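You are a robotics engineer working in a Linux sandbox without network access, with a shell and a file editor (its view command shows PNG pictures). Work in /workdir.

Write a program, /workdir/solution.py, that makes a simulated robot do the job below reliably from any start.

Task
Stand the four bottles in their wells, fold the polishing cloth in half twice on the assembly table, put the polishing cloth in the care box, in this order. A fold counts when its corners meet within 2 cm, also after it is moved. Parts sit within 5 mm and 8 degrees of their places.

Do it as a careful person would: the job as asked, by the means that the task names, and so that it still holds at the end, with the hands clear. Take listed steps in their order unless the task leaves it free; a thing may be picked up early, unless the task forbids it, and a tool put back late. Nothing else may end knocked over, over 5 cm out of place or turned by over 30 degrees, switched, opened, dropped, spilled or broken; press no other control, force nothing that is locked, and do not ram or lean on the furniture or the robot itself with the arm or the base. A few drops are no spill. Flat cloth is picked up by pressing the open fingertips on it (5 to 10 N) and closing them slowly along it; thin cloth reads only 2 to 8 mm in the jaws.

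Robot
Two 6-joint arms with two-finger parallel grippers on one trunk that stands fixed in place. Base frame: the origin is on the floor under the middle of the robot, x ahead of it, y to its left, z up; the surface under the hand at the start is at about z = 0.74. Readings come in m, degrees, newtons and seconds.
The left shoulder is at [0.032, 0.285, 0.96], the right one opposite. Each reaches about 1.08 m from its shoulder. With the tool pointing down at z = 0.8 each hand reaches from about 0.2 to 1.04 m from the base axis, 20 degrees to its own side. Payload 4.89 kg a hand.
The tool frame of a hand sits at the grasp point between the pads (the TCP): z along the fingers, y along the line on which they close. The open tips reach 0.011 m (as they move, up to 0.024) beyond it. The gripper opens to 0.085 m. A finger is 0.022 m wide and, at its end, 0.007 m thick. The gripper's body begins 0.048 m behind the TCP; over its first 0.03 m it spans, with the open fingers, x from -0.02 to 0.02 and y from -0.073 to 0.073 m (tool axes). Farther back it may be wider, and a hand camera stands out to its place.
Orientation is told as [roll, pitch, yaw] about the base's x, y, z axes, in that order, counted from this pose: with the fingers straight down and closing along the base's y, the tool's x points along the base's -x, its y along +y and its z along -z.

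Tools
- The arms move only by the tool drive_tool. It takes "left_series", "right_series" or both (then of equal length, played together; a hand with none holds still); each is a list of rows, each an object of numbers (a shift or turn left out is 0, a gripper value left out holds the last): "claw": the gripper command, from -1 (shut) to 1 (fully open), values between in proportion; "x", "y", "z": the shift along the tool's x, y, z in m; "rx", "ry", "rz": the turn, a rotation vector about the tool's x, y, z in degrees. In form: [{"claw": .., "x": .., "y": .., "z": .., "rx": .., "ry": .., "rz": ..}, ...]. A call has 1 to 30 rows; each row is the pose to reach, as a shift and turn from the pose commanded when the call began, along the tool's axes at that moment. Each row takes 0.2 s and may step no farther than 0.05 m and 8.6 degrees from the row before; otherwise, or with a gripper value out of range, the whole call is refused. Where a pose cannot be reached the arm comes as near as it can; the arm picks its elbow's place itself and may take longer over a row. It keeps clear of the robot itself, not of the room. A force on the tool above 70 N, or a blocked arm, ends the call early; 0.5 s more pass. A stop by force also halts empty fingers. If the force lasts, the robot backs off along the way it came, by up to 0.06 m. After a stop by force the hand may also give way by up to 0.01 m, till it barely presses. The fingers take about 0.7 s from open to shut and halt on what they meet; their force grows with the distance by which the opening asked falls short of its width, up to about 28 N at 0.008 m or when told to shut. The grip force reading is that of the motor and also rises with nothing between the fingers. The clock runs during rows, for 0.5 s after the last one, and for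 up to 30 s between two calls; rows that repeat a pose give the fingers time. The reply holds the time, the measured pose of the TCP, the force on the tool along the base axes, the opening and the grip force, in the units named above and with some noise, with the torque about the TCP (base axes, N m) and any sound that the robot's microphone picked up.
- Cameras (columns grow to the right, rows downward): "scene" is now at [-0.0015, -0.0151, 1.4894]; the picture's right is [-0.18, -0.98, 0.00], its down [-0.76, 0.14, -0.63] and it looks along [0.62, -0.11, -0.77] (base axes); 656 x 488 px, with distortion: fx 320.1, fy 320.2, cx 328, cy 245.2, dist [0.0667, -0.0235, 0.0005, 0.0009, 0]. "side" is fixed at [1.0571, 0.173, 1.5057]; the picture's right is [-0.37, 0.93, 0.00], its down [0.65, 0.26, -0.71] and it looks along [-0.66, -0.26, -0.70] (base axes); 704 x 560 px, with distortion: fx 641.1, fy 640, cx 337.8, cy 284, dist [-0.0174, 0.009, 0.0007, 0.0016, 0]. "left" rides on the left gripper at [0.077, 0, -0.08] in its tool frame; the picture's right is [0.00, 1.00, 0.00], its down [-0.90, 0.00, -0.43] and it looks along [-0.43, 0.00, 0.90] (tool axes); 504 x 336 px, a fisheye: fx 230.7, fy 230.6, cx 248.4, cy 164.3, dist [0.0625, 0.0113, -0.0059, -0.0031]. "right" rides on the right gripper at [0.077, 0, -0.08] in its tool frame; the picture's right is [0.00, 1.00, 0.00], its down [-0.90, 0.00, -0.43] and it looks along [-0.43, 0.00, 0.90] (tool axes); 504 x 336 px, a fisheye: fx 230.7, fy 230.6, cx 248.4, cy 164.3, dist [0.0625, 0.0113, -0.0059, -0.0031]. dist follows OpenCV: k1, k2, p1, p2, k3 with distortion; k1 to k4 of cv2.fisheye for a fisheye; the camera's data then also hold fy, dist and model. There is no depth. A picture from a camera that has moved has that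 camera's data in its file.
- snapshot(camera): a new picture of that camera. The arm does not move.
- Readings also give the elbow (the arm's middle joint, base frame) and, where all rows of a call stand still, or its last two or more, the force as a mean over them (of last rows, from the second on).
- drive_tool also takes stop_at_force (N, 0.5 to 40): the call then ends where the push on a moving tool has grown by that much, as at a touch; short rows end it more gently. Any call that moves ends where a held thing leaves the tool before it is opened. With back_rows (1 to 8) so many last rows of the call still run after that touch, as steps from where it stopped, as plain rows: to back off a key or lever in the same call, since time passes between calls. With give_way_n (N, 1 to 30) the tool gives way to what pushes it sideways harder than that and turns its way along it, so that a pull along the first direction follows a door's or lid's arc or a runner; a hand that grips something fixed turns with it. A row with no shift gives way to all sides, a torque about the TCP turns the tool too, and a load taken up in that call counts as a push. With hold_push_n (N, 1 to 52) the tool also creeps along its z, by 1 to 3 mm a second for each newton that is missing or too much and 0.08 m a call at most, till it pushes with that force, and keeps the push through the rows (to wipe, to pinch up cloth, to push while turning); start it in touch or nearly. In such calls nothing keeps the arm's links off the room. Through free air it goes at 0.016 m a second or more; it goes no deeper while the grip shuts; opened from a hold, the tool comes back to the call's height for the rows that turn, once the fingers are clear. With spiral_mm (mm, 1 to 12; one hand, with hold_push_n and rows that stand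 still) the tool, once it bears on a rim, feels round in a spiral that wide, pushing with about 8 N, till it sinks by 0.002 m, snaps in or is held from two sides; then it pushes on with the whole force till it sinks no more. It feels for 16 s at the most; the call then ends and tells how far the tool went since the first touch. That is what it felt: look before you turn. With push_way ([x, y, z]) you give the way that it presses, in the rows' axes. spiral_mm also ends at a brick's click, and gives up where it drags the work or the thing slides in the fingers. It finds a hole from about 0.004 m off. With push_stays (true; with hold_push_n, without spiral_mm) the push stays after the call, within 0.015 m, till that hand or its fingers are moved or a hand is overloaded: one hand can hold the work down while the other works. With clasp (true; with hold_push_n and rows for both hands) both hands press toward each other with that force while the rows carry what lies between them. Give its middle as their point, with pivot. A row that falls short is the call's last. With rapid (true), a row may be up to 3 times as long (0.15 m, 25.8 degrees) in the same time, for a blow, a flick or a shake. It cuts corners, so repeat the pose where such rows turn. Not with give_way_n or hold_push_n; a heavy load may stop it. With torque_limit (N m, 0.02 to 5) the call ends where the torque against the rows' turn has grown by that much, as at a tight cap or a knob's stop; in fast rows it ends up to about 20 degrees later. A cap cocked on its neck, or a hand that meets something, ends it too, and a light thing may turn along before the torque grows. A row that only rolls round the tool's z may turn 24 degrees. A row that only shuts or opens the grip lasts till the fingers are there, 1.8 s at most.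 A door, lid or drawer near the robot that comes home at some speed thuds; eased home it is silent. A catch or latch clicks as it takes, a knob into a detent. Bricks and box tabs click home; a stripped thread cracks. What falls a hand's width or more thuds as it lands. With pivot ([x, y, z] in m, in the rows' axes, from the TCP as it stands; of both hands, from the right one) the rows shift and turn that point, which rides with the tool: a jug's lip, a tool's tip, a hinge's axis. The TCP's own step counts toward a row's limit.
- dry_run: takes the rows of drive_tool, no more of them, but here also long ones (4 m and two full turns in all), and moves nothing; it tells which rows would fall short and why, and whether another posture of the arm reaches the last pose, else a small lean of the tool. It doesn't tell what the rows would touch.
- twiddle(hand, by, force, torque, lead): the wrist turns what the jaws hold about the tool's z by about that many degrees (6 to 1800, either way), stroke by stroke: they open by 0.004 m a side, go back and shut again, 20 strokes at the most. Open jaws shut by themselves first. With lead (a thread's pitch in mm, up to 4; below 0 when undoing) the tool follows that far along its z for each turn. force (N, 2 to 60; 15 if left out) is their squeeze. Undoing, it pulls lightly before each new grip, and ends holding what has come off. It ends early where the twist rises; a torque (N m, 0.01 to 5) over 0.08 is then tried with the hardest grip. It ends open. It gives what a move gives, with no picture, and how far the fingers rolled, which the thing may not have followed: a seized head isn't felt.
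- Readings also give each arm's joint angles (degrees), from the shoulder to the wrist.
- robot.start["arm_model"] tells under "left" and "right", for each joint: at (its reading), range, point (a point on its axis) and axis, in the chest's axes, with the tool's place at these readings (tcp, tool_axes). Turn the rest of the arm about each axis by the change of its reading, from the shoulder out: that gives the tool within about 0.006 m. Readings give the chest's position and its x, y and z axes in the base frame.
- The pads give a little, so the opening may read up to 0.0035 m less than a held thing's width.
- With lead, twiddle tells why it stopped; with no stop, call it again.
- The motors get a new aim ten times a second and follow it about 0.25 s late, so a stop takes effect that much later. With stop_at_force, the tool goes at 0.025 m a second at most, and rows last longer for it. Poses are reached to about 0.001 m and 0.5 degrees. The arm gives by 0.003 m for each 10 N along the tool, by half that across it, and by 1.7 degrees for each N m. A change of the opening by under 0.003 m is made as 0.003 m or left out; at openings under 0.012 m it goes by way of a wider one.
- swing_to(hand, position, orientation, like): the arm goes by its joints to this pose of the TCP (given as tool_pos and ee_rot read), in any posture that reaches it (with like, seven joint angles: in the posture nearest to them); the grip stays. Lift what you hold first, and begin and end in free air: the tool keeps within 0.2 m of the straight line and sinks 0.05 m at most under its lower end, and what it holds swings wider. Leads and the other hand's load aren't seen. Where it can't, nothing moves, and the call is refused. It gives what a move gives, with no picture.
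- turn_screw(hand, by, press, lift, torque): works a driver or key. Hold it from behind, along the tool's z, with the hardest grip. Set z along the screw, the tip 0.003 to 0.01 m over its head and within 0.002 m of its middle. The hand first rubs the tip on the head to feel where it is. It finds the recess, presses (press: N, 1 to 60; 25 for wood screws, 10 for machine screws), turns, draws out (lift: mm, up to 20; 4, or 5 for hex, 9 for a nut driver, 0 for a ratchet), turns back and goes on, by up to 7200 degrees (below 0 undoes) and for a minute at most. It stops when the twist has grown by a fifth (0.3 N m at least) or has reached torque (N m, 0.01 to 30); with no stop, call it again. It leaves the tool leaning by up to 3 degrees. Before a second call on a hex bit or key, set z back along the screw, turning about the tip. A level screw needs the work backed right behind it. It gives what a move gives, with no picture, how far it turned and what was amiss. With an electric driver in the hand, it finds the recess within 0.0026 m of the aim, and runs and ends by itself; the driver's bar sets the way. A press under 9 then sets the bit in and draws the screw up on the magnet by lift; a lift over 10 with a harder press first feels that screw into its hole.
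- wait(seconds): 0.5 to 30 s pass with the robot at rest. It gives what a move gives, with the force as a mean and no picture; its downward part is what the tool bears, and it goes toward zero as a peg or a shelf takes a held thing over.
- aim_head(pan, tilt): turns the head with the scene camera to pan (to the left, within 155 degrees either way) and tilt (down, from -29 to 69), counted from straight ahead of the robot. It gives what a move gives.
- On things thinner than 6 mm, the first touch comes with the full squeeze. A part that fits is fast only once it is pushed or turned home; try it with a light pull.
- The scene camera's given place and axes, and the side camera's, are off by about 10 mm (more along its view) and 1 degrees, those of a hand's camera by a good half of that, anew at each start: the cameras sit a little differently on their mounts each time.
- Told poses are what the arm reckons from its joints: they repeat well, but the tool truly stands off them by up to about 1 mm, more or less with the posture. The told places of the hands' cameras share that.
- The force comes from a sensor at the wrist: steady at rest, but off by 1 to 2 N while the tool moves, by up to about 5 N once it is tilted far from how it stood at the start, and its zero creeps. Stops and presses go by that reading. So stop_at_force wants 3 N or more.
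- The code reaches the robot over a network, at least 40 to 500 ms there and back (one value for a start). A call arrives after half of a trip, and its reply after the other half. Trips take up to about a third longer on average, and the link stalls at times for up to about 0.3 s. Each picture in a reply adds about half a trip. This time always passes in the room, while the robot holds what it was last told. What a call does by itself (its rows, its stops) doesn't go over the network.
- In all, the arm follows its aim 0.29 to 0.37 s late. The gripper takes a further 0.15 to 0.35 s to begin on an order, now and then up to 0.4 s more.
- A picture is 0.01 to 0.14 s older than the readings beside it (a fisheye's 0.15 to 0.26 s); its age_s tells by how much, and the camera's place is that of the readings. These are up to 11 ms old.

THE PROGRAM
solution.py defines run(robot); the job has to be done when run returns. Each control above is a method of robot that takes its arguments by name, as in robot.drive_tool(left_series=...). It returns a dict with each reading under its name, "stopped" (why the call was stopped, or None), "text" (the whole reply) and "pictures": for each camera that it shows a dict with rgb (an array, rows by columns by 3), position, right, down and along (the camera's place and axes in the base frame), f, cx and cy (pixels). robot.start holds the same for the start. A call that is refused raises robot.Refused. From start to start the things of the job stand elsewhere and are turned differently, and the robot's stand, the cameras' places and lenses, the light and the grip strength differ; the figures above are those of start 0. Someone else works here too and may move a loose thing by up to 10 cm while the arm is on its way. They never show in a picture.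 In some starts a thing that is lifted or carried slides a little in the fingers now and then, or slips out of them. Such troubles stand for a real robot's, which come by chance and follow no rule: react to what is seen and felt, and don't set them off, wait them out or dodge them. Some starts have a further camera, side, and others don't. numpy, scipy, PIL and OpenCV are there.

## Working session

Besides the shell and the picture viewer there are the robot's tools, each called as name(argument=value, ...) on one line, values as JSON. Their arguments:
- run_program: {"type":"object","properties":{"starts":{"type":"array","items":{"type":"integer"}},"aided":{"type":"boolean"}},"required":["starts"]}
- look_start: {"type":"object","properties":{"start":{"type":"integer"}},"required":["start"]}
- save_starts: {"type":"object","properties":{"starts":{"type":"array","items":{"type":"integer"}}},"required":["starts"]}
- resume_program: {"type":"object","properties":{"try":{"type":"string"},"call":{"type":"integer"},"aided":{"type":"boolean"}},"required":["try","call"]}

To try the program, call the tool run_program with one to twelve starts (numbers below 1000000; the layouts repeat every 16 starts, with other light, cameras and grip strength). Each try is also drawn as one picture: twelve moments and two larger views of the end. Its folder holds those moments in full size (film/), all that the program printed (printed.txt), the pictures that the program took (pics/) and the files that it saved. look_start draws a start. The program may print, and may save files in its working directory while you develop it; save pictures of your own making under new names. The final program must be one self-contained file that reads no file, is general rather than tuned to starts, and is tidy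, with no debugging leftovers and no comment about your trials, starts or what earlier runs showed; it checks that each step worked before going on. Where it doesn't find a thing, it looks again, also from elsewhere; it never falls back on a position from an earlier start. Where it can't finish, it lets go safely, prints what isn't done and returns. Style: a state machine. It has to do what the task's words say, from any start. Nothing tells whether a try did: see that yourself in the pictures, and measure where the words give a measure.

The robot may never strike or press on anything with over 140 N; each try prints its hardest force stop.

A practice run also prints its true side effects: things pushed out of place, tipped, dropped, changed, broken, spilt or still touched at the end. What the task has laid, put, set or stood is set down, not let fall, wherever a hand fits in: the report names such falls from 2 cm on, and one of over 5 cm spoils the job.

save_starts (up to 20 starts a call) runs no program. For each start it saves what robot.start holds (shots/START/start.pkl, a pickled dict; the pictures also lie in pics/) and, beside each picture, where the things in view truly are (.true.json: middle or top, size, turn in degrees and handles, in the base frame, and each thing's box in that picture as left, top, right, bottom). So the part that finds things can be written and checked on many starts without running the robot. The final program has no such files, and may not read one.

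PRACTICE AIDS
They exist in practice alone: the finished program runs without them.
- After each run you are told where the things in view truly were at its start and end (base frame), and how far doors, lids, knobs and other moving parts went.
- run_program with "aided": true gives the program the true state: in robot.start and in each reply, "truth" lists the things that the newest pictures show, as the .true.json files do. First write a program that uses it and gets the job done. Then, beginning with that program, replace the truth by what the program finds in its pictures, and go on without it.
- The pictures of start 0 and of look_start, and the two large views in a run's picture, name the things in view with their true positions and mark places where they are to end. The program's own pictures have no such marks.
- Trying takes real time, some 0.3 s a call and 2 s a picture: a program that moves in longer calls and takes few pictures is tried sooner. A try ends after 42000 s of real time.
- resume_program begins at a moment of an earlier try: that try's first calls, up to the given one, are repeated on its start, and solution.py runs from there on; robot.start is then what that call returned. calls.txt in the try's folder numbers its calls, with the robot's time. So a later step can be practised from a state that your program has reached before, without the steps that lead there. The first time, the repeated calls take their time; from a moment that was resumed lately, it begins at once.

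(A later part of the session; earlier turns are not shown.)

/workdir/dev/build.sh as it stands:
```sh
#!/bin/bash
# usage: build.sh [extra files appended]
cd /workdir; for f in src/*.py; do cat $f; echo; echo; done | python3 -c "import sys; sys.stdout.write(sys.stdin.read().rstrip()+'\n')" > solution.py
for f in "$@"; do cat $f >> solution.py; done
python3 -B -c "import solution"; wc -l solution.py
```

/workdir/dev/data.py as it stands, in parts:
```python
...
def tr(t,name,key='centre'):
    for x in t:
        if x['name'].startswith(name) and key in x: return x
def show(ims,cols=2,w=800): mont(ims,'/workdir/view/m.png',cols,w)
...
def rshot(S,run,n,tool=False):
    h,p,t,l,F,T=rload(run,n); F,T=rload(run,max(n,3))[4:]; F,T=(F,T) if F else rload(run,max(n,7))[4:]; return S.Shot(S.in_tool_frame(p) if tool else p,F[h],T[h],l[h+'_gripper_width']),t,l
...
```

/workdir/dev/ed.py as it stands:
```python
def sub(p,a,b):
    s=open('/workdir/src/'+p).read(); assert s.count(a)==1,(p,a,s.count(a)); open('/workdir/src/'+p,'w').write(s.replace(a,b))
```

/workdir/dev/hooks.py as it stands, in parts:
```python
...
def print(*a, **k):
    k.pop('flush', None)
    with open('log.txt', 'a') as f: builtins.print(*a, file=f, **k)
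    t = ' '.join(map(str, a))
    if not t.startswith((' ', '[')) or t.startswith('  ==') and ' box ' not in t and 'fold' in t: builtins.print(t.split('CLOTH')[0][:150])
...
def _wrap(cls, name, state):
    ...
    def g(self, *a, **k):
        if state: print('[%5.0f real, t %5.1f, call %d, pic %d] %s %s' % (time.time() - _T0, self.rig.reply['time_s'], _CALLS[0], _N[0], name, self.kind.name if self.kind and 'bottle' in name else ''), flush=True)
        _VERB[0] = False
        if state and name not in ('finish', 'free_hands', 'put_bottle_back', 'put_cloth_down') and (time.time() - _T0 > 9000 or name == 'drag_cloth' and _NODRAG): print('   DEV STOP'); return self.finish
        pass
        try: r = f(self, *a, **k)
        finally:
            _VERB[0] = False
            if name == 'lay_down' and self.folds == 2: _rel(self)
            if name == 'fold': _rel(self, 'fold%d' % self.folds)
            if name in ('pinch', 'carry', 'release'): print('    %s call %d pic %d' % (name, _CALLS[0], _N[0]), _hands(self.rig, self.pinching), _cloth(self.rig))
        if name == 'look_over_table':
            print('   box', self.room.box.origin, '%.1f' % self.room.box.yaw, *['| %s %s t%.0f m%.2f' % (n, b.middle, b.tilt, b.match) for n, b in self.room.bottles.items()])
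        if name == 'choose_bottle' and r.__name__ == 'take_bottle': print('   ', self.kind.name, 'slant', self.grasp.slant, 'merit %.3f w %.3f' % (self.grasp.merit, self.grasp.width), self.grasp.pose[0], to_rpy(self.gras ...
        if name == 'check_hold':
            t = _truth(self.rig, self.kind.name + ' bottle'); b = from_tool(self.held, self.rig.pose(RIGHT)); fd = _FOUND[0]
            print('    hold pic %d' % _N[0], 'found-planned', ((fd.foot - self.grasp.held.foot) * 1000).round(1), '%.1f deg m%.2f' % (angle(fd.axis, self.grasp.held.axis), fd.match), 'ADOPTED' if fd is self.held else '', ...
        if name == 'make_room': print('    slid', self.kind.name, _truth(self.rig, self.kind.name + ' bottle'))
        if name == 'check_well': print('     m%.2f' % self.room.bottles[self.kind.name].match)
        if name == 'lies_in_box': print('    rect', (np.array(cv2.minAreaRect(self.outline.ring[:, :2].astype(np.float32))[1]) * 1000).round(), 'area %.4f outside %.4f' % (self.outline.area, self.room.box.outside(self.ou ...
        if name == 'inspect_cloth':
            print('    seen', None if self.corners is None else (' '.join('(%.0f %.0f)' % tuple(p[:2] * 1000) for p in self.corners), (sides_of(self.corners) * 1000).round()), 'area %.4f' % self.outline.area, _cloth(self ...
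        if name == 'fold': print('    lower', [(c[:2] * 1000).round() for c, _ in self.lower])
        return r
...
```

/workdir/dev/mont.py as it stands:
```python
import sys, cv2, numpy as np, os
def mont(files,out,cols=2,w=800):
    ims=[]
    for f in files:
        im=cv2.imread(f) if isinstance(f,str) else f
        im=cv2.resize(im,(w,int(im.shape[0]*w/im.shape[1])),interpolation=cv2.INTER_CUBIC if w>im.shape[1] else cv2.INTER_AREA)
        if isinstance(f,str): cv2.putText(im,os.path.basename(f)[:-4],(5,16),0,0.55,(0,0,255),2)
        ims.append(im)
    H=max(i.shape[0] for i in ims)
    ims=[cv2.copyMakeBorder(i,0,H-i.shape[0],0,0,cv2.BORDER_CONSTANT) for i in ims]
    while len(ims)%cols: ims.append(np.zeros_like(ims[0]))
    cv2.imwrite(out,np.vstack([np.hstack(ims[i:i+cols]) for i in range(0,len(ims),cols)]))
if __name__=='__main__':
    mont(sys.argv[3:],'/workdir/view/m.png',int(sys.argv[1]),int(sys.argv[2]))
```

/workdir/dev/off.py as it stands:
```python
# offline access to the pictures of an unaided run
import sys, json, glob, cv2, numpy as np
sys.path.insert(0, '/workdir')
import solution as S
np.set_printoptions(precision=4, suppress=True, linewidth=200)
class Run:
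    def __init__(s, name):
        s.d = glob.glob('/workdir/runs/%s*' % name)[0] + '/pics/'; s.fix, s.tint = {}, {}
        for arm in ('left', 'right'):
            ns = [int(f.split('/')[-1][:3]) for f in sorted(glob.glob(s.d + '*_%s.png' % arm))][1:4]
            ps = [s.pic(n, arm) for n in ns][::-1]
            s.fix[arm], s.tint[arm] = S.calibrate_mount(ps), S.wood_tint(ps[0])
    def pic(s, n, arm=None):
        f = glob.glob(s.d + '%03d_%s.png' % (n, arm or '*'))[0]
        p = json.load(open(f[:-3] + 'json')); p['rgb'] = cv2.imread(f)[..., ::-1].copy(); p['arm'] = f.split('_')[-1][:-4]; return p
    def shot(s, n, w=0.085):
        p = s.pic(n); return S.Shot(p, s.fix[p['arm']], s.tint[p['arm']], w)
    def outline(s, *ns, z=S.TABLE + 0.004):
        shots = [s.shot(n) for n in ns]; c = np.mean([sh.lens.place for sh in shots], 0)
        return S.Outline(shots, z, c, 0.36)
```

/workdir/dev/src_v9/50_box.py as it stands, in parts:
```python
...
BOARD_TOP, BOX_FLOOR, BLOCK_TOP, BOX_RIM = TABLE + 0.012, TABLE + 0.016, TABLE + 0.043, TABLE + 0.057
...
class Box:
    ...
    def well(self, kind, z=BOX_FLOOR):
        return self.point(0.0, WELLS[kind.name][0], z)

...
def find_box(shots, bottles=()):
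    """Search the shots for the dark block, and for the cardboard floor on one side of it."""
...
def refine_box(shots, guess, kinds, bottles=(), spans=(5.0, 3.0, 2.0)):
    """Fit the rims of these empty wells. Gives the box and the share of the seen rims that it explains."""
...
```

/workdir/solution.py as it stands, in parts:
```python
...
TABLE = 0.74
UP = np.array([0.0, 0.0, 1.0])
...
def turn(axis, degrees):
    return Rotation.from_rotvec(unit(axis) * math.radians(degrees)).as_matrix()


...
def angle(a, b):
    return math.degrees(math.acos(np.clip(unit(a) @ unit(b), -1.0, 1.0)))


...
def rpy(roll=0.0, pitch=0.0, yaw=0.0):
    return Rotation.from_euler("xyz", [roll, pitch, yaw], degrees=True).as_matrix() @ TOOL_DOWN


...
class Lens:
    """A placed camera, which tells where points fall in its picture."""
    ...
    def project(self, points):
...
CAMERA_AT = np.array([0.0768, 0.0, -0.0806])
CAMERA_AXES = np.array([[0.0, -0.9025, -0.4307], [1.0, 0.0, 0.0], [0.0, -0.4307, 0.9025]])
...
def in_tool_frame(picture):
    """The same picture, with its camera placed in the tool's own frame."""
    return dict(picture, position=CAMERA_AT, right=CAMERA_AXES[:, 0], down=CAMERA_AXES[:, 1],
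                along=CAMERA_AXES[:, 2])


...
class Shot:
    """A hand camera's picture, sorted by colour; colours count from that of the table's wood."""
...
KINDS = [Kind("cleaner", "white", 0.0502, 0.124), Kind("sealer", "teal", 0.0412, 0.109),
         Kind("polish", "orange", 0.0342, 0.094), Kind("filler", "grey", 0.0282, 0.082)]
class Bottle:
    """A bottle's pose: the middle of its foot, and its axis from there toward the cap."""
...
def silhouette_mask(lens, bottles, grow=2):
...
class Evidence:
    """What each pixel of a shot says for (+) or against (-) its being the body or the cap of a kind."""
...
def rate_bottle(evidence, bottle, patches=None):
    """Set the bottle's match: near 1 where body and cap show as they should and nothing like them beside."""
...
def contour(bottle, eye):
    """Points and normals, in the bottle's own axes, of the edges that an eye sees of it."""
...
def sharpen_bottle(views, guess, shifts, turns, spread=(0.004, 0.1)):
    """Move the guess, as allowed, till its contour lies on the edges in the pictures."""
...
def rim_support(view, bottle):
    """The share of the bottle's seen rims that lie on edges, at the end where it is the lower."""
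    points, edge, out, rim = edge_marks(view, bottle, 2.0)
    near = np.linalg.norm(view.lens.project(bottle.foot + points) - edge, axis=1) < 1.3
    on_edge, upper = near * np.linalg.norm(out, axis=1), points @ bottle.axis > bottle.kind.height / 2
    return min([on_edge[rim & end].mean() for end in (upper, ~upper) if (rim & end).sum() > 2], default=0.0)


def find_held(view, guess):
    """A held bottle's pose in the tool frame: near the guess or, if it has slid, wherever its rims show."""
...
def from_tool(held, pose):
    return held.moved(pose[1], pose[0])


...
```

View /workdir/view/m.png

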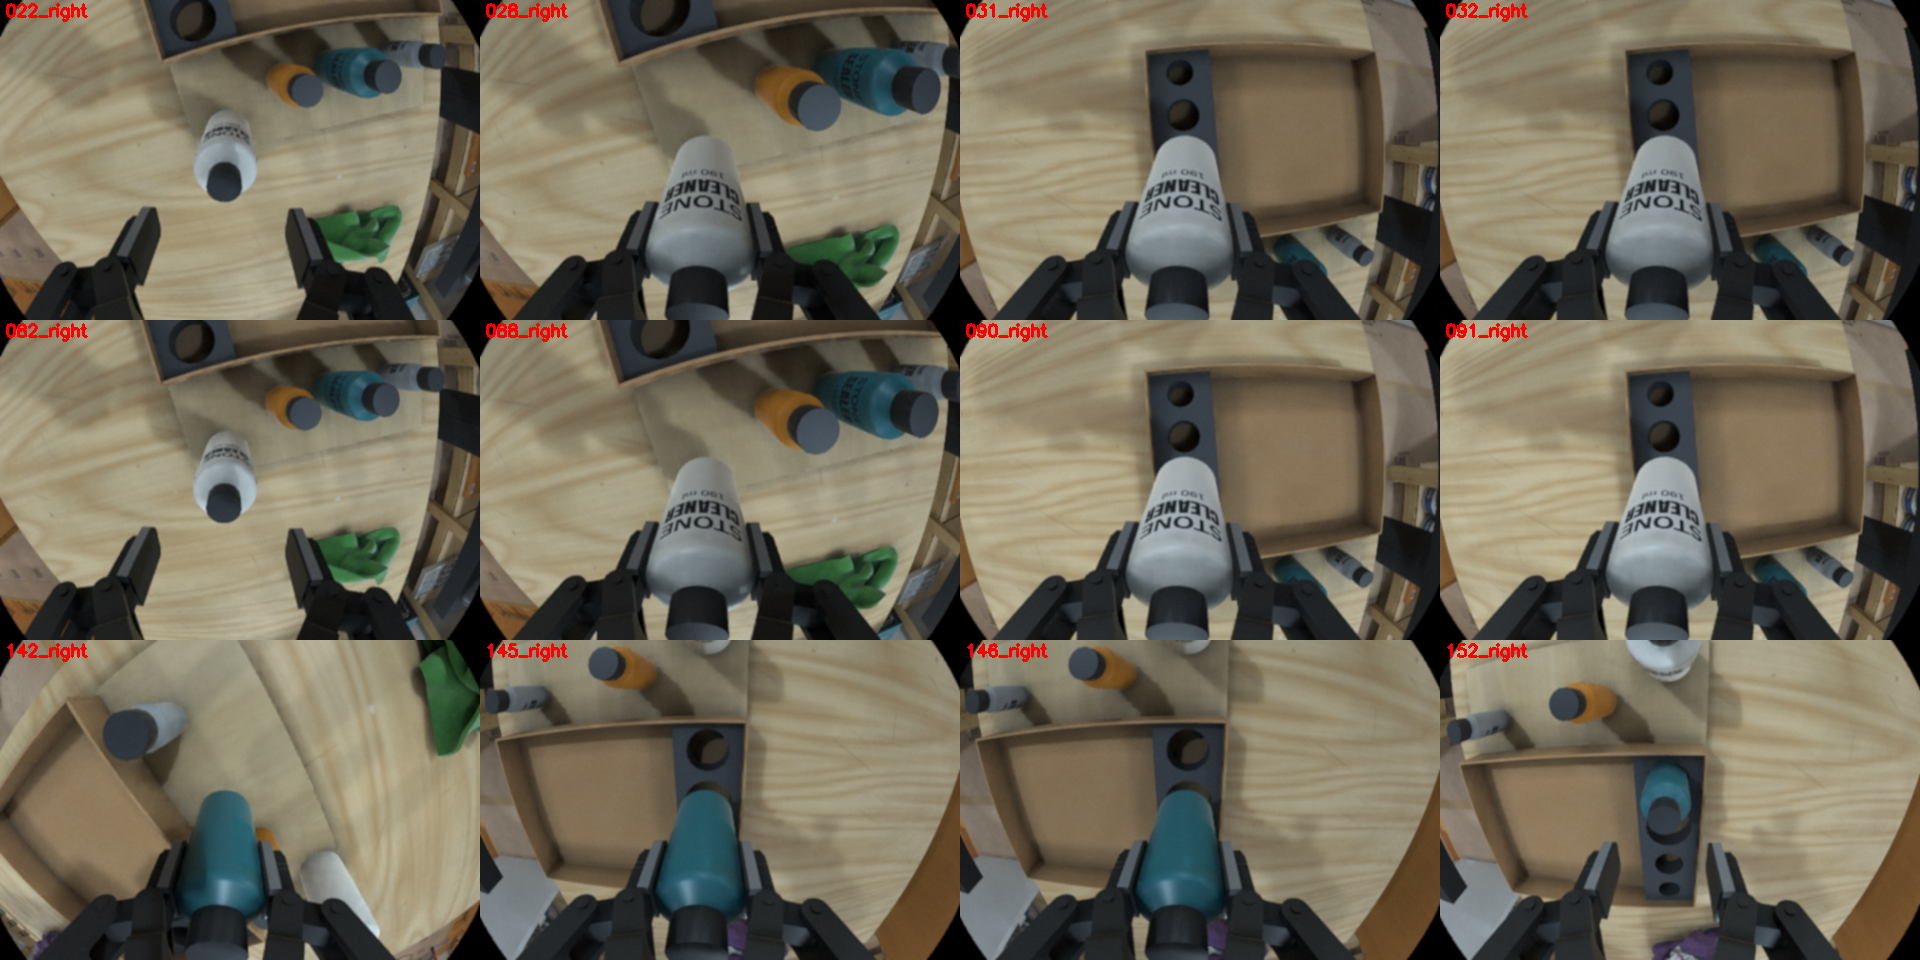

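```bash
cd /workdir; grep -n "def refine_box" -A42 src/50_box.py; cat > /tmp/a.py <<'E'
import sys; sys.path.insert(0,'/workdir/dev')
from off import *
from solution import *
r=Run('088_start208'); print(r.fix['right'])
K={k.name:k for k in KINDS}; kind=K['cleaner']; print([(k.name,k.radius) for k in KINDS])
shots=[r.shot(n) for n in (14,16,19)]
box=find_box(shots); box,share=refine_box(shots,box,KINDS,[]); print('survey',box.well(kind),box.yaw,share)
for n in (32,91):
    p=r.pic(n); sh=r.shot(n,0.049); L=sh.lens
    R=L.told_axes@CAMERA_AXES.T; pos=L.told_place-R@CAMERA_AT; print('tcp',pos,R[:,0])
    held=Bottle(kind,np.array([0,0,pos[2]-(BLOCK_TOP+0.075)]),-UP)
    f=find_held(Shot(in_tool_frame(p),r.fix['right'],r.tint['right'],0.049),held); print('  held',held.foot,f.foot,f.axis,f.match)
    iv=[from_tool(held,(pos,R))]
    b,share=refine_box([sh],box,KINDS,iv); print('  ',b.well(kind),b.yaw,share, refine_box([sh],b,[kind],iv,spans=(1.5,))[0].well(kind))
E
python3 -B /tmp/a.py
```

```text
77:def refine_box(shots, guess, kinds, bottles=(), spans=(5.0, 3.0, 2.0)):
78-    """Fit the rims of these empty wells. Gives the box and the share of the seen rims that it explains."""
79-    ring = np.array([heading(a) for a in range(0, 360, 8)])
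80-    rims = np.vstack([ring * WELLS[k.name][1] + [0, WELLS[k.name][0], BLOCK_TOP] for k in kinds])
81-    outs = np.vstack([ring] * len(kinds))
82-    spread = np.array([0.01, 0.01, 0.002 if len(shots) > 1 else 0.0002, 3.0 if len(kinds) > 1 else 0.1])
83-    images = [np.where(shot.known * ~silhouette_mask(shot.lens, bottles) > 0,
84-                       shot.rgb @ np.float32([-0.6, 0.3, 1.0]), np.float32(np.nan)) for shot in shots]
85-
86-    def placed(y, points):
87-        return guess.origin + y[:3] + points @ turn(UP, guess.yaw + y[3]).T
88-
89-    x, share = np.zeros(4), 0.0
90-    for span in spans:
91-        marks, seen = [], 0
92-        for shot, image in zip(shots, images):
93-            uv = shot.lens.project(placed(x, rims))
94-            out = shot.lens.project(placed(x, rims + 1e-4 * outs)) - uv
95-            out /= np.linalg.norm(out, axis=1)[:, None]
96-            offset, strength = find_edges(image, uv, out, span)
97-            seen += np.isfinite(sample(image, uv[:, None] + out[:, None] * [[-span - 1], [span + 1]], np.nan)).all(1).sum()
98-            good = strength > 0.3
99-            marks.append((shot.lens, rims[good], (uv + offset[:, None] * out)[good], out[good]))
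100-
101-        def misfit(y):
102-            return np.concatenate([((lens.project(placed(y, points)) - edge) * out).sum(1)
103-                                   for lens, points, edge, out in marks if len(points)] + [y / spread])
104-
105-        fit = least_squares(misfit, x, loss="cauchy", f_scale=0.5, x_scale=spread, max_nfev=30)
106-        x, share = fit.x, (np.abs(fit.fun[:-4]) < 0.8).sum() / max(seen, 25)
107-    return Box(guess.origin + x[:3], guess.yaw + x[3]), share
108-
109-
110-def disc(radius, cell):
111-    size = 2 * int(round(radius / cell)) + 1
112-    return cv2.getStructuringElement(cv2.MORPH_ELLIPSE, (size, size))
113-
114-
115-def largest_part(mask):
116-    labels, count = ndimage.label(mask)
117-    return labels == 1 + np.argmax(np.bincount(labels.ravel())[1:]) if count else mask
118-
119-
[ 0.0059 -0.0079  0.0019  0.      0.0173 -0.0058]
[('cleaner', 0.0251), ('sealer', 0.0206), ('polish', 0.0171), ('filler', 0.0141)]
survey [ 0.6867 -0.3136  0.756 ] 0.08933377825913054 0.988558352402746
tcp [ 0.6879 -0.2955  0.934 ] [-0.0843 -0.9376  0.3375]
  held [0.    0.    0.076] [-0.0003  0.      0.0862] [ 0.011   0.     -0.9999] 0.7058823529411765
   [ 0.6864 -0.313   0.756 ] -0.03192623918392891 1.0 [ 0.6864 -0.313   0.756 ]
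tcp [ 0.6884 -0.2975  0.9346] [-0.0821 -0.9379  0.3371]
  held [0.     0.     0.0766] [-0.0015  0.      0.0865] [ 0.0175  0.     -0.9998] 0.7058823529411765
   [ 0.6867 -0.3133  0.756 ] -0.02177693075272083 0.9666666666666667 [ 0.6867 -0.3133  0.756 ]
```

```bash
cd /workdir; sed -n '/^def rim_points\|^def contour/,/^def settle_bottle/p' src/40_bottles.py; cat > /tmp/a.py <<'E'
import sys; sys.path.insert(0,'/workdir/dev')
from off import *
from solution import *
r=Run('088_start208')
K={k.name:k for k in KINDS}; kind=K['cleaner']
for n in (28,31,88,90):
    p=r.pic(n); L=Lens(p); R=L.told_axes@CAMERA_AXES.T; pos=L.told_place-R@CAMERA_AT; print(n,'tcp',pos,R[:,2])
    if n in (28,88): h=pos[2]-0.035-TABLE
    held=Bottle(kind,np.array([0,0,h]),-UP)
    f=find_held(Shot(in_tool_frame(p),r.fix['right'],r.tint['right'],0.049),held); print('  held',held.foot,f.foot,f.axis,f.match)
E
python3 -B /tmp/a.py
```

```text
def contour(bottle, eye):
    """Points and normals, in the bottle's own axes, of the edges that an eye sees of it."""
    kind, frame = bottle.kind, frame_about(bottle.axis)
    eye = (eye - bottle.foot) @ frame
    neck = kind.height - CAP_HEIGHT
    points, normals = [], []
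    sides = [(kind.radius, z) for z in np.linspace(0.004, neck - SHOULDER - 0.003, 22)]
    for r, z in sides + [(CAP_RADIUS, neck + 0.004), (CAP_RADIUS, neck + 0.007), (CAP_RADIUS, neck + 0.01)]:
        if np.hypot(*eye[:2]) > 1.2 * r:
            for sign in (1, -1):
                out = heading(bearing(eye) + sign * math.degrees(math.acos(r / np.hypot(*eye[:2]))))
                points.append(r * out + z * UP)
                normals.append(out)
    for r, z, end in ((kind.radius - 0.0004, 0.0004, -1), (CAP_RADIUS - 0.0003, kind.height - 0.0003, 1),
                      (kind.radius, neck - SHOULDER, 0)):
        for a in range(0, 360, 10):
            out = heading(a)
            normal = unit(np.cross(np.cross(UP, out), r * out + z * UP - eye))
            normal *= np.sign(normal @ (out + end * UP))
            if normal @ out > 0 and (normal[2] * end > 0 if end else 0 < normal[2] < 0.35):
                points.append(r * out + z * UP)
                normals.append(normal)
    for a in range(-50, 51, 10):
        out = heading(bearing(eye) + a)
        if eye[2] > neck - 0.01 and np.hypot(*eye[:2]) > 0.04:
            normal = unit(np.cross(np.cross(UP, out), CAP_RADIUS * out + neck * UP - eye))
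            points.append(CAP_RADIUS * out + neck * UP)
            normals.append(-normal * np.sign(normal[2]))
    if not points:
        return np.zeros((0, 3)), np.zeros((0, 3))
    points, normals = np.array(points), np.array(normals)
    toward = (eye - points) / np.linalg.norm(eye - points, axis=1)[:, None]
    sight = points[:, None] + toward[:, None] * np.arange(0.004, 0.06, 0.004)[None, :, None]
    clear = Bottle(kind, np.zeros(3), UP).distance(sight).min(1) > -0.002
    return points[clear] @ frame.T, normals[clear] @ frame.T


def colour_edges(rgb, known, uv, normal, span):
    """Where, within span pixels along each normal, the colour changes most steeply, and how strongly."""
    offsets = np.arange(-span - 2, span + 2.01, 0.25)
    line = uv[:, None] + offsets[None, :, None] * normal[:, None]
    slope = np.linalg.norm(ndimage.gaussian_filter1d(sample(rgb, line), 3, axis=1, order=1), axis=2)
    slope = slope[:, 6:-6] * (1 - 0.3 * (offsets[6:-6] / span) ** 2)
    best, rows = slope.argmax(1), np.arange(len(uv))
    inner = np.clip(best, 1, slope.shape[1] - 2)
    a, b, c = slope[rows, inner - 1], slope[rows, inner], slope[rows, inner + 1]
    fine = np.clip(0.5 * (a - c) / np.minimum(a - 2 * b + c, -1e-9), -1, 1)
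    whole = (sample(known, line).min(1) > 0.9) & (best == inner)
    return offsets[inner + 6] + 0.25 * fine, np.where(whole, b, 0.0)


def edge_marks(view, bottle, span):
    """The bottle's contour points, the edges found near them, the weighted normals there, and which are seen."""
    points, normals = contour(bottle, view.lens.place)
    if not len(points):
        return points, np.zeros((0, 2)), np.zeros((0, 2)), np.zeros(0, bool)
    uv = view.lens.project(bottle.foot + points)
    out = view.lens.project(bottle.foot + points + 1e-4 * normals) - uv
    out /= np.maximum(np.linalg.norm(out, axis=1), 1e-9)[:, None]
    offset, strength = colour_edges(view.rgb, view.known, uv, out, span)
    rim = (np.abs(normals @ bottle.axis) > 0.3) & (sample(ndimage.minimum_filter(view.known, 9), uv) > 0.9)
    return points, uv + offset[:, None] * out, out * ramp(strength, 0.8, 3.0)[:, None], rim


def sharpen_bottle(views, guess, shifts, turns, spread=(0.004, 0.1)):
    """Move the guess, as allowed, till its contour lies on the edges in the pictures."""
    spread = np.array([spread[0]] * len(shifts) + [spread[1]] * len(turns))
    x = np.zeros(len(spread))
    for span in (3.0, 2.0, 1.5):
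        bottle = varied(guess, shifts, turns, x)
        marks = [edge_marks(view, bottle, span) for view in views]

        def misfit(y):
            now = varied(guess, shifts, turns, y)
            swing = turn_onto(bottle.axis, now.axis)
            return np.concatenate([((view.lens.project(now.foot + points @ swing.T) - edge) * out).sum(1)
                                   for view, (points, edge, out, _) in zip(views, marks)] + [y / spread])

        x = least_squares(misfit, x, loss="cauchy", f_scale=0.5, x_scale=spread, max_nfev=25).x
    return varied(guess, shifts, turns, x)


def rim_support(view, bottle):
    """The share of the bottle's seen rims that lie on edges, at the end where it is the lower."""
    points, edge, out, rim = edge_marks(view, bottle, 2.0)
    near = np.linalg.norm(view.lens.project(bottle.foot + points) - edge, axis=1) < 1.3
    on_edge, upper = near * np.linalg.norm(out, axis=1), points @ bottle.axis > bottle.kind.height / 2
    return min([on_edge[rim & end].mean() for end in (upper, ~upper) if (rim & end).sum() > 2], default=0.0)


def find_held(view, guess):
    """A held bottle's pose in the tool frame: near the guess or, if it has slid, wherever its rims show."""
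    shifts, turns = np.eye(3)[[0, 2]], np.eye(3)[[1]]
    held = sharpen_bottle([view], guess, shifts, turns, (0.0003, 0.003))
    held.match = rim_support(view, held)
    if held.match > 0.7:
        return held
    points, normals = contour(guess, view.lens.place)
    rim = np.abs(normals @ guess.axis) > 0.3
    weight = np.where(rim, 1.0, 0.4)
    soft = cv2.GaussianBlur(view.rgb, (0, 0), 1.0)
    tries = []
    for degrees in range(-40, 41, 2):
        swing = turn(turns[0], degrees)
        slides = np.array([swing @ (a * guess.axis + b * np.cross(turns[0], guess.axis))
                           for a in np.arange(-0.035, 0.0151, 0.001) for b in np.arange(-0.01, 0.0101, 0.002)])
        moved = (guess.foot + points) @ swing.T + slides[:, None]
        inner, outer = (view.lens.project(moved + side * normals @ swing.T) for side in (-0.0008, 0.0008))
        step = np.linalg.norm(sample(soft, outer) - sample(soft, inner), axis=2)
        seen = np.minimum(sample(view.known, outer), sample(view.known, inner))
        value = (seen * ramp(step, 4, 20) + 0.3 * (1 - seen)) @ weight / weight.sum()
        value -= 0.002 * abs(degrees) + 2 * np.linalg.norm(slides, axis=1)
        tries.append((value.max(), guess.moved(swing, slides[value.argmax()])))
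    for _, bottle in sorted(tries, key=lambda t: -t[0])[:3]:
        bottle = sharpen_bottle([view], bottle, shifts, turns, (0.001, 0.01))
        bottle.match = rim_support(view, bottle)
        if bottle.match > max(0.6, held.match + 0.15):
            held = bottle
    return held


def settle_bottle(evidence, guess):
28 tcp [ 0.6865 -0.1274  0.8714] [-0.001   0.0028 -1.    ]
  held [0.     0.     0.0964] [-0.0356  0.      0.0804] [ 0.3054  0.     -0.9522] 0.8571428571428571
31 tcp [ 0.6879 -0.2955  0.934 ] [-0.0344 -0.3358 -0.9413]
  held [0.     0.     0.0964] [-0.0003  0.      0.0859] [ 0.0137  0.     -0.9999] 0.7058823529411765
88 tcp [ 0.6854 -0.1288  0.8717] [-0.0018 -0.0018 -1.    ]
  held [0.     0.     0.0967] [-0.0399  0.      0.079 ] [ 0.3409  0.     -0.9401] 0.8571428571428571
90 tcp [ 0.6884 -0.2975  0.9347] [-0.0321 -0.3356 -0.9414]
  held [0.     0.     0.0967] [-0.0015  0.      0.0868] [ 0.0135  0.     -0.9999] 0.6666666666666666
```

```bash
cd /workdir; cat > /tmp/a.py <<'E'
import sys; sys.path.insert(0,'/workdir/dev')
from off import *
from solution import *
r=Run('088_start208')
K={k.name:k for k in KINDS}; kind=K['cleaner']; ims=[]
for n in (28,31,88,90):
    p=r.pic(n); v=Shot(in_tool_frame(p),r.fix['right'],r.tint['right'],0.049)
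    if n in (28,88): held=Bottle(kind,np.array([0,0,0.0845]),-UP)
    g=sharpen_bottle([v], held, np.eye(3)[[0, 2]], np.eye(3)[[1]], (0.0003, 0.003))
    f=find_held(v,held); print(n,'guess',held.foot,'m %.2f'%rim_support(v,g),'found',f.foot,f.axis,'%.2f'%f.match)
    im=cv2.resize(p['rgb'][...,::-1],None,fx=4,fy=4,interpolation=cv2.INTER_CUBIC)
    for b,c in ((Bottle(kind,np.array([0,0,0.0845]),-UP),(0,255,0)),(f,(0,0,255))):
        pts,_=contour(b,v.lens.place)
        for u in v.lens.project(b.foot+pts): cv2.circle(im,tuple(int(x) for x in (u+.5)*4),3,c,-1)
    ims.append(im[480:,600:1260]); held=f
cv2.imwrite('/workdir/view/m.png',np.hstack(ims[:2]))
E
python3 -B /tmp/a.py
```

```text
28 guess [0.     0.     0.0845] m 0.08 found [-0.0383  0.      0.0777] [ 0.3412  0.     -0.94  ] 0.92
31 guess [-0.0383  0.      0.0777] m 0.92 found [-0.0383  0.      0.0777] [ 0.3411  0.     -0.94  ] 0.92
88 guess [0.     0.     0.0845] m 0.08 found [-0.0014  0.      0.0861] [ 0.0204  0.     -0.9998] 0.64
90 guess [-0.0014  0.      0.0861] m 0.71 found [-0.0014  0.      0.0861] [ 0.0203  0.     -0.9998] 0.71
```

View /workdir/view/m.png

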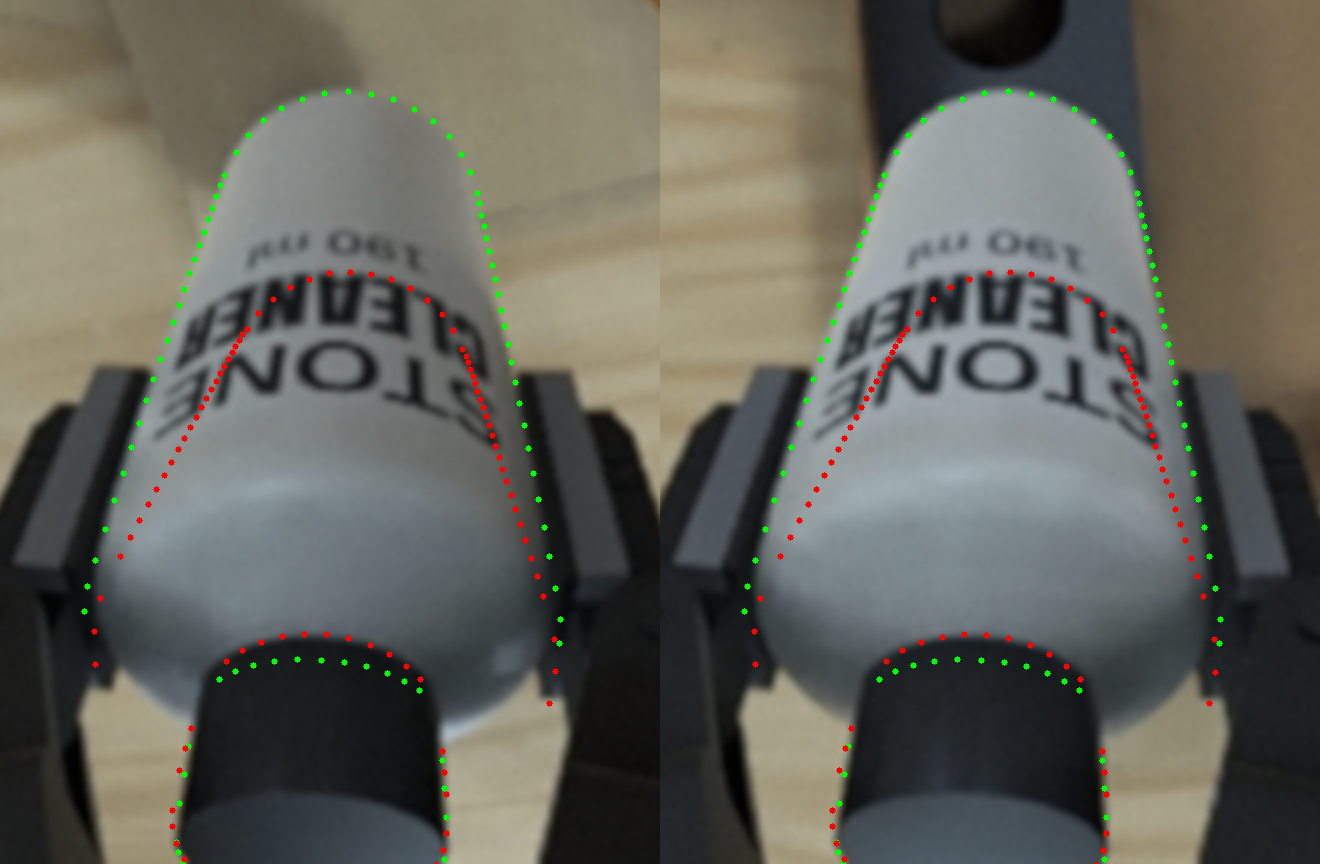

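```bash
cd /workdir; cat dev/t_held.py | head -40; sed -n '/^class Evidence/,/^class /p;/^def rate_bottle/,/^def /p' src/40_bottles.py; sed -n '/def rshot/,/^def /p' dev/data.py; grep -h "hold pic" runs/0[678]*/log.txt | wc -l;  grep "ADOPTED" runs/0[678]*/log.txt | wc -l
```

```text
import sys,time; sys.path.insert(0,'/workdir/dev')
from data import *
S=lib()
for run,ns,k in (('014_start0',(7,8),0),('014_start0',(12,13),1),('014_start0',(17,18),2),('014_start0',(22,23),3),('014_start1',(7,8),0),('014_start1',(12,13),2),('014_start1',(20,21,22),3)):
    K=S.KINDS[k]; g=S.Bottle(K,[0,0,max(K.height-0.038,0.058)],[0,0,-1]) if ns[0]!=20 else S.Bottle(K,[0.0314,0,0.0448],[-0.766,0,-0.643])
    for n in ns:
        sh,t,l=rshot(S,run,n,True); o=[]; t0=time.time()
        for gg in (g,g.moved(np.eye(3),g.axis*0.008),g.moved(S.turn([0,1,0],12),g.axis*0.003)):
            b=S.find_held(sh,gg); o.append('%s %.1f m%.2f'%(((b.foot-g.foot)[[0,2]]*1000).round(1),S.angle(b.axis,g.axis),b.match))
        tt=tr(t,K.name); W=S.from_tool(S.find_held(sh,g),(np.array(l['right_tool_pos']),S.rpy(*l['right_ee_rot'])))
        print(run,n,K.name,' | '.join(o),((W.middle-tt['centre'])*1000).round(1),'%.1fs'%(time.time()-t0))
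class Evidence:
    """What each pixel of a shot says for (+) or against (-) its being the body or the cap of a kind."""

    def __init__(self, shot, kind, others=()):
        own, black, green = shot.colour(kind.colour), shot.colour("black"), shot.colour("green")
        self.lens, self.rgb = shot.lens, shot.rgb
        self.known = shot.known * ~silhouette_mask(shot.lens, others)
        self.own = own * self.known
        self.body = (2 * own - 1 + (1 - own) * (1.0 * black + 0.7 * green)) * self.known
        self.cap = (2 * black - 1 + (1 - black) * (green + (1.6 - 0.6 * own) * shot.colour("glare"))) * self.known


class Patch:
def rate_bottle(evidence, bottle, patches=None):
    """Set the bottle's match: near 1 where body and cap show as they should and nothing like them beside."""
    kind = bottle.kind
    patches = patches or [Patch(e, bottle.middle, kind.height / 2 + 0.03) for e in evidence]
    score, seen = np.sum([patch.score(bottle) for patch in patches], 0)
    spill, band = np.sum([patch.spill(bottle) for patch in patches], 0)
    _, cap, cap_seen, _ = np.sum([patch.within(patch.outline(bottle.place(kind.cap))) for patch in patches], 0)
    whole = min(2 * kind.radius * kind.height * (e.lens.focal[0] / np.linalg.norm(bottle.middle - e.lens.place)) ** 2
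                for e in evidence)
    bottle.match = (score / max(seen, 0.45 * whole) - max(0.0, spill / max(band, 1.0) - 0.2)
                    + 0.4 * min(0.0, (cap + 10) / (cap_seen + 20)))
    return bottle


def fit_bottle(evidence, guess, shifts, turns, smallest=0.2):
def rshot(S,run,n,tool=False):
    h,p,t,l,F,T=rload(run,n); F,T=rload(run,max(n,3))[4:]; F,T=(F,T) if F else rload(run,max(n,7))[4:]; return S.Shot(S.in_tool_frame(p) if tool else p,F[h],T[h],l[h+'_gripper_width']),t,l
def overlay(S,sh,bottles=(),k=3,mask=True):
756
9
```

```bash
cd /workdir; grep "ADOPTED" runs/0[5678]*/log.txt | sed 's/runs.//; s/.log.txt: *hold//; s/found-planned//; s/array//; s/  */ /g' | cut -c1-170; grep -n "^def silhouette_mask" -A12 src/40_bottles.py; sed -n '/^class Patch/,/^def climb/p' src/40_bottles.py | head -60
```

```text
072_start50 pic 13 [9.8 0. 0.9] 0.2 deg m0.60 ADOPTED w 0.0363 ('err', ([ -2.2, -10.6, 34.9]), 9, 0.2)
076_start110 pic 56 [-1.9 -0. 0.9] 8.0 deg m0.83 ADOPTED w 0.0283 d0.0 ('err', ([0.9, 0. , 3.2]), 91, 82.1)
076_start97 pic 18 [11.2 0. -7.4] 21.2 deg m0.62 ADOPTED w 0.0400 d0.4 ('err', ([-2.2, -4.8, -5.7]), 27, 21.3)
080_start177 pic 69 [ 0.8 0. 14.9] 8.0 deg m0.61 ADOPTED w 0.0400 d0.0 ('err', ([ 1. , -7. , -13.5]), 0, 8.0)
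080_start177 pic 112 [0.2 0. 8.5] 4.5 deg m0.61 ADOPTED w 0.0400 d0.0 ('err', ([ 1.3, -4.9, -8.9]), 0, 4.3)
081_start186 pic 50 [ 3.1 -0. -11.2] 23.3 deg m0.93 ADOPTED w 0.0488 d0.4 ('err', ([-1.6, 2.9, 4.1]), 119, 113.1)
081_start187 pic 29 [ 1.9 -0. -4.7] 7.2 deg m1.00 ADOPTED w 0.0331 d0.0 ('err', ([ 0.1, -0.7, -1.3]), 100, 97.3)
081_start188 pic 33 [-2.7 0. 3.8] 7.2 deg m0.83 ADOPTED w 0.0403 d0.0 ('err', ([ 1.3, -0.7, 3.6]), 90, 82.4)
089_start223 pic 22 [ 2.8 -0. -6. ] 14.1 deg m1.00 ADOPTED w 0.0400 d0.0 ('err', ([ 0. , 1.1, -1. ]), 17, 14.2)
58:def silhouette_mask(lens, bottles, grow=2):
59-    mask = np.zeros(lens.size[::-1], np.uint8)
60-    for bottle in bottles:
61-        for part in (bottle.kind.body, bottle.kind.cap):
62-            uv = np.clip(lens.project(bottle.place(part)), -2000, 2000)
63-            cv2.fillConvexPoly(mask, cv2.convexHull(np.round(uv).astype(np.int32)), 1)
64-    return cv2.dilate(mask, np.ones((2 * grow + 1,) * 2, np.uint8)) > 0
65-
66-
67-class Evidence:
68-    """What each pixel of a shot says for (+) or against (-) its being the body or the cap of a kind."""
69-
70-    def __init__(self, shot, kind, others=()):
class Patch:
    """An undistorted cut-out of the evidence, in which sums over outlines are quick to take."""

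    def __init__(self, evidence, target, radius):
        self.place = evidence.lens.place
        self.axes = frame_about(target - self.place)
        half = min(radius / np.linalg.norm(target - self.place), 1.5)
        self.half = int(min(1.3 * evidence.lens.focal[0] * half, 200))
        self.focal = self.half / half
        v, u = (np.indices((2 * self.half + 1,) * 2) - self.half) / self.focal
        uv = evidence.lens.project(self.place + np.stack([u, v, np.ones_like(u)], -1) @ self.axes.T)
        layers = sample(np.dstack([evidence.body, evidence.cap, evidence.known, evidence.own]), uv)
        self.sums = (np.cumsum(layers, axis=1) - layers / 2).astype(np.float32)
        self.pixel = (evidence.lens.focal[0] / self.focal) ** 2

    def outline(self, points):
        c = (points - self.place) @ self.axes
        uv = c[:, :2] / np.maximum(c[:, 2:], 0.01) * self.focal + self.half
        return cv2.convexHull(uv.astype(np.float32))[:, 0]

    def within(self, outline):
        """The sums of the four layers over a convex outline, by Green's theorem."""
        if outline is None or len(outline) < 3:
            return np.zeros(4)
        ring = np.vstack([outline, outline[:1]])
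        run = np.r_[0, np.cumsum(np.hypot(*np.diff(ring, axis=0).T))]
        marks = np.linspace(0, run[-1], 241)
        u, v = np.interp(marks, run, ring[:, 0]), np.interp(marks, run, ring[:, 1])
        mid = np.stack([u[1:] + u[:-1], v[1:] + v[:-1]], -1)[None].astype(np.float32) / 2
        values = cv2.remap(self.sums, mid, None, cv2.INTER_LINEAR, borderMode=cv2.BORDER_REPLICATE)[0]
        sense = np.sign(u[:-1] @ np.diff(v) - v[:-1] @ np.diff(u))
        return sense * self.pixel * (np.diff(v) @ values)

    def score(self, bottle):
        """The evidence for this pose, and the number of seen pixels that it covers."""
        body, cap = self.outline(bottle.place(bottle.kind.body)), self.outline(bottle.place(bottle.kind.cap))
        both = cv2.intersectConvexConvex(body, cap)[1]
        b, c, o = self.within(body), self.within(cap), self.within(None if both is None else both[:, 0])
        cap_in_front = (self.place - bottle.along(bottle.kind.height - CAP_HEIGHT)) @ bottle.axis > 0
        return b[0] + c[1] - o[0 if cap_in_front else 1], b[2] + c[2] - o[2]

    def spill(self, bottle):
        """The bottle's own colour in a band around its body, and the seen size of that band."""
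        centre = np.array([0, 0, bottle.kind.height / 2])
        wide = centre + (bottle.kind.body - centre) * [1.45, 1.45, 1.15]
        sums = self.within(self.outline(bottle.place(wide))) - self.within(self.outline(bottle.place(bottle.kind.body)))
        return sums[3], sums[2]


def climb(gain, steps, smallest):
```

```bash
cd /workdir; cat > /tmp/b.py <<'E'
import sys,re; sys.path.insert(0,'/workdir/dev')
import data, glob
from off import *
from solution import *
K={k.name:k for k in KINDS}
def report(tag,v,g,f):
    e=[Evidence(v,g.kind)]; cp=lambda b: Bottle(b.kind,b.foot,b.axis)
    def iou(b):
        m=silhouette_mask(v.lens,[b],0); return (e[0].own*m).sum(), (e[0].own*~m*silhouette_mask(v.lens,[g,f],0)).sum()
    print(tag,g.kind.name,'ang %.0f'%angle(g.axis,f.axis),'rim %.2f %.2f'%(rim_support(v,g),rim_support(v,f)),'colour %.2f %.2f'%(rate_bottle(e,cp(g)).match,rate_bottle(e,cp(f)).match),'own covered %.0f %.0f'%(iou(g)[0],iou(f)[0]))
for f in sorted(glob.glob('/workdir/runs/0[78]*/log.txt')):
    L=open(f).read().split('\n'); run=f.split('/')[-2]
    for i,l in enumerate(L):
        m=re.match(r'\s+(\w+) slant (\d+)',l)
        if m: kind,slant=K[m[1]],int(m[2])
        if 'ADOPTED' not in l: continue
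        n=int(re.search(r'pic (\d+)',l)[1]); diff=np.array(re.search(r'planned \[(.*?)\]',l)[1].split(),float)/1000; ang=float(re.search(r'([\d.]+) deg',l)[1]); err=np.array(re.search(r"array\(\[(.*?)\]",l)[1].split(','),float)/1000
        v,t,rd=data.rshot(S,run,n,True); tt=data.tr(t,kind.name); R=rpy(*rd['right_ee_rot']); c=(np.array(tt['centre'])+err-rd['right_tool_pos'])@R; c[1]=0
        opts=[]
        for s in (1,-1):
            for a in (1,-1):
                ax=turn([0,1,0],s*slant)@-UP; fx=turn([0,1,0],a*ang)@ax; fb=Bottle(kind,c-fx*kind.height/2,fx); gb=Bottle(kind,fb.foot-diff,ax)
                opts.append((np.linalg.norm(np.cross(gb.foot,ax))-0.01*rim_support(v,fb),gb,fb))
        _,gb,fb=min(opts,key=lambda o:o[0]); report('%s:%d true tilt %s'%(run,n,l.split(']),')[-1]),v,gb,fb)
r=Run('088_start208'); g=Bottle(K['cleaner'],np.array([0,0,0.0845]),-UP)
for n in (28,31):
    v=Shot(in_tool_frame(r.pic(n)),r.fix['right'],r.tint['right'],0.049); report('208 false',v,g,Bottle(K['cleaner'],np.array([-0.0383,0,0.0777]),np.array([0.3412,0,-0.94])))
E
python3 -B /tmp/b.py
```

```text
072_start50:13 true tilt  9, 0.2) sealer ang 0 rim 0.20 0.58 colour -0.33 -0.20 own covered 3295 3810
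076_start110:56 true tilt  91, 82.1) filler ang 8 rim 0.00 0.01 colour 0.51 0.63 own covered 3673 3643
076_start97:18 true tilt  27, 21.3) sealer ang 21 rim 0.28 0.55 colour 0.65 0.70 own covered 9819 9614
080_start177:69 true tilt  0, 8.0) sealer ang 8 rim 0.00 0.61 colour 0.80 0.84 own covered 7174 7041
080_start177:112 true tilt  0, 4.3) sealer ang 5 rim 0.05 0.61 colour 0.91 0.95 own covered 7732 7737
081_start186:50 true tilt  119, 113.1) cleaner ang 23 rim 0.13 0.93 colour -0.17 0.52 own covered 12829 13686
081_start187:29 true tilt  100, 97.3) polish ang 7 rim 0.40 1.00 colour 0.70 0.73 own covered 6182 6230
081_start188:33 true tilt  90, 82.4) sealer ang 7 rim 0.00 0.83 colour 0.80 0.84 own covered 9387 9384
089_start223:22 true tilt  17, 14.2) sealer ang 14 rim 0.53 1.00 colour 0.70 0.85 own covered 13836 13807
208 false cleaner ang 20 rim 0.08 0.92 colour 0.81 0.32 own covered 10256 6869
208 false cleaner ang 20 rim 0.08 0.92 colour 0.84 0.19 own covered 11300 7622
```

```bash
cd /workdir; python3 - <<'E'
import sys,re
sys.path.insert(0,'dev')
from ed import sub
sub('40_bottles.py','''    for _, bottle in sorted(tries, key=lambda t: -t[0])[:3]:
        bottle = sharpen_bottle([view], bottle, shifts, turns, (0.001, 0.01))
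        bottle.match = rim_support(view, bottle)
        if bottle.match > max(0.6, held.match + 0.15):
''','''    evidence = [Evidence(view, guess.kind)]
    least = rate_bottle(evidence, guess).match - 0.1
    for _, bottle in sorted(tries, key=lambda t: -t[0])[:3]:
        bottle = sharpen_bottle([view], bottle, shifts, turns, (0.001, 0.01))
        coloured = rate_bottle(evidence, bottle).match > least
        bottle.match = rim_support(view, bottle)
        if coloured and bottle.match > max(0.6, held.match + 0.15):
''')
sub('40_bottles.py','''"""A held bottle's pose in the tool frame: near the guess or, if it has slid, wherever its rims show."""''','''"""A held bottle's pose in the tool frame: near the guess or, if it has slid, wherever its rims and colours show."""''')
E
dev/build.sh; sed -i "s/    print(tag,g.kind.name.*/    h=find_held(v,cp(g)); print(tag,g.kind.name,'was %.0f now %.0f deg, m %.2f'%(angle(g.axis,f.axis),angle(g.axis,h.axis),h.match),((h.foot-g.foot)*1000).round(1))/" /tmp/b.py; python3 -B /tmp/b.py; rm -rf dev/src_v10; cp -r src dev/src_v10
```

```text
2395 solution.py
072_start50:13 true tilt  9, 0.2) sealer was 0 now 0 deg, m 0.20 [0.1 0.  0.1]
076_start110:56 true tilt  91, 82.1) filler was 8 now 11 deg, m 0.87 [-9.7  0.   9.4]
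076_start97:18 true tilt  27, 21.3) sealer was 21 now 4 deg, m 0.67 [6.6 0.  7.4]
080_start177:69 true tilt  0, 8.0) sealer was 8 now 8 deg, m 0.61 [ 0.8  0.  14.9]
080_start177:112 true tilt  0, 4.3) sealer was 5 now 5 deg, m 0.61 [0.2 0.  8.5]
081_start186:50 true tilt  119, 113.1) cleaner was 23 now 23 deg, m 0.93 [  3.1   0.  -11.2]
081_start187:29 true tilt  100, 97.3) polish was 7 now 7 deg, m 1.00 [ 1.9  0.  -4.8]
081_start188:33 true tilt  90, 82.4) sealer was 7 now 7 deg, m 0.83 [-2.7  0.   3.8]
089_start223:22 true tilt  17, 14.2) sealer was 14 now 14 deg, m 1.00 [ 2.8  0.  -6. ]
208 false cleaner was 20 now 0 deg, m 0.08 [0.2 0.  0.1]
208 false cleaner was 20 now 1 deg, m 0.71 [-0.3  0.   1.4]
```

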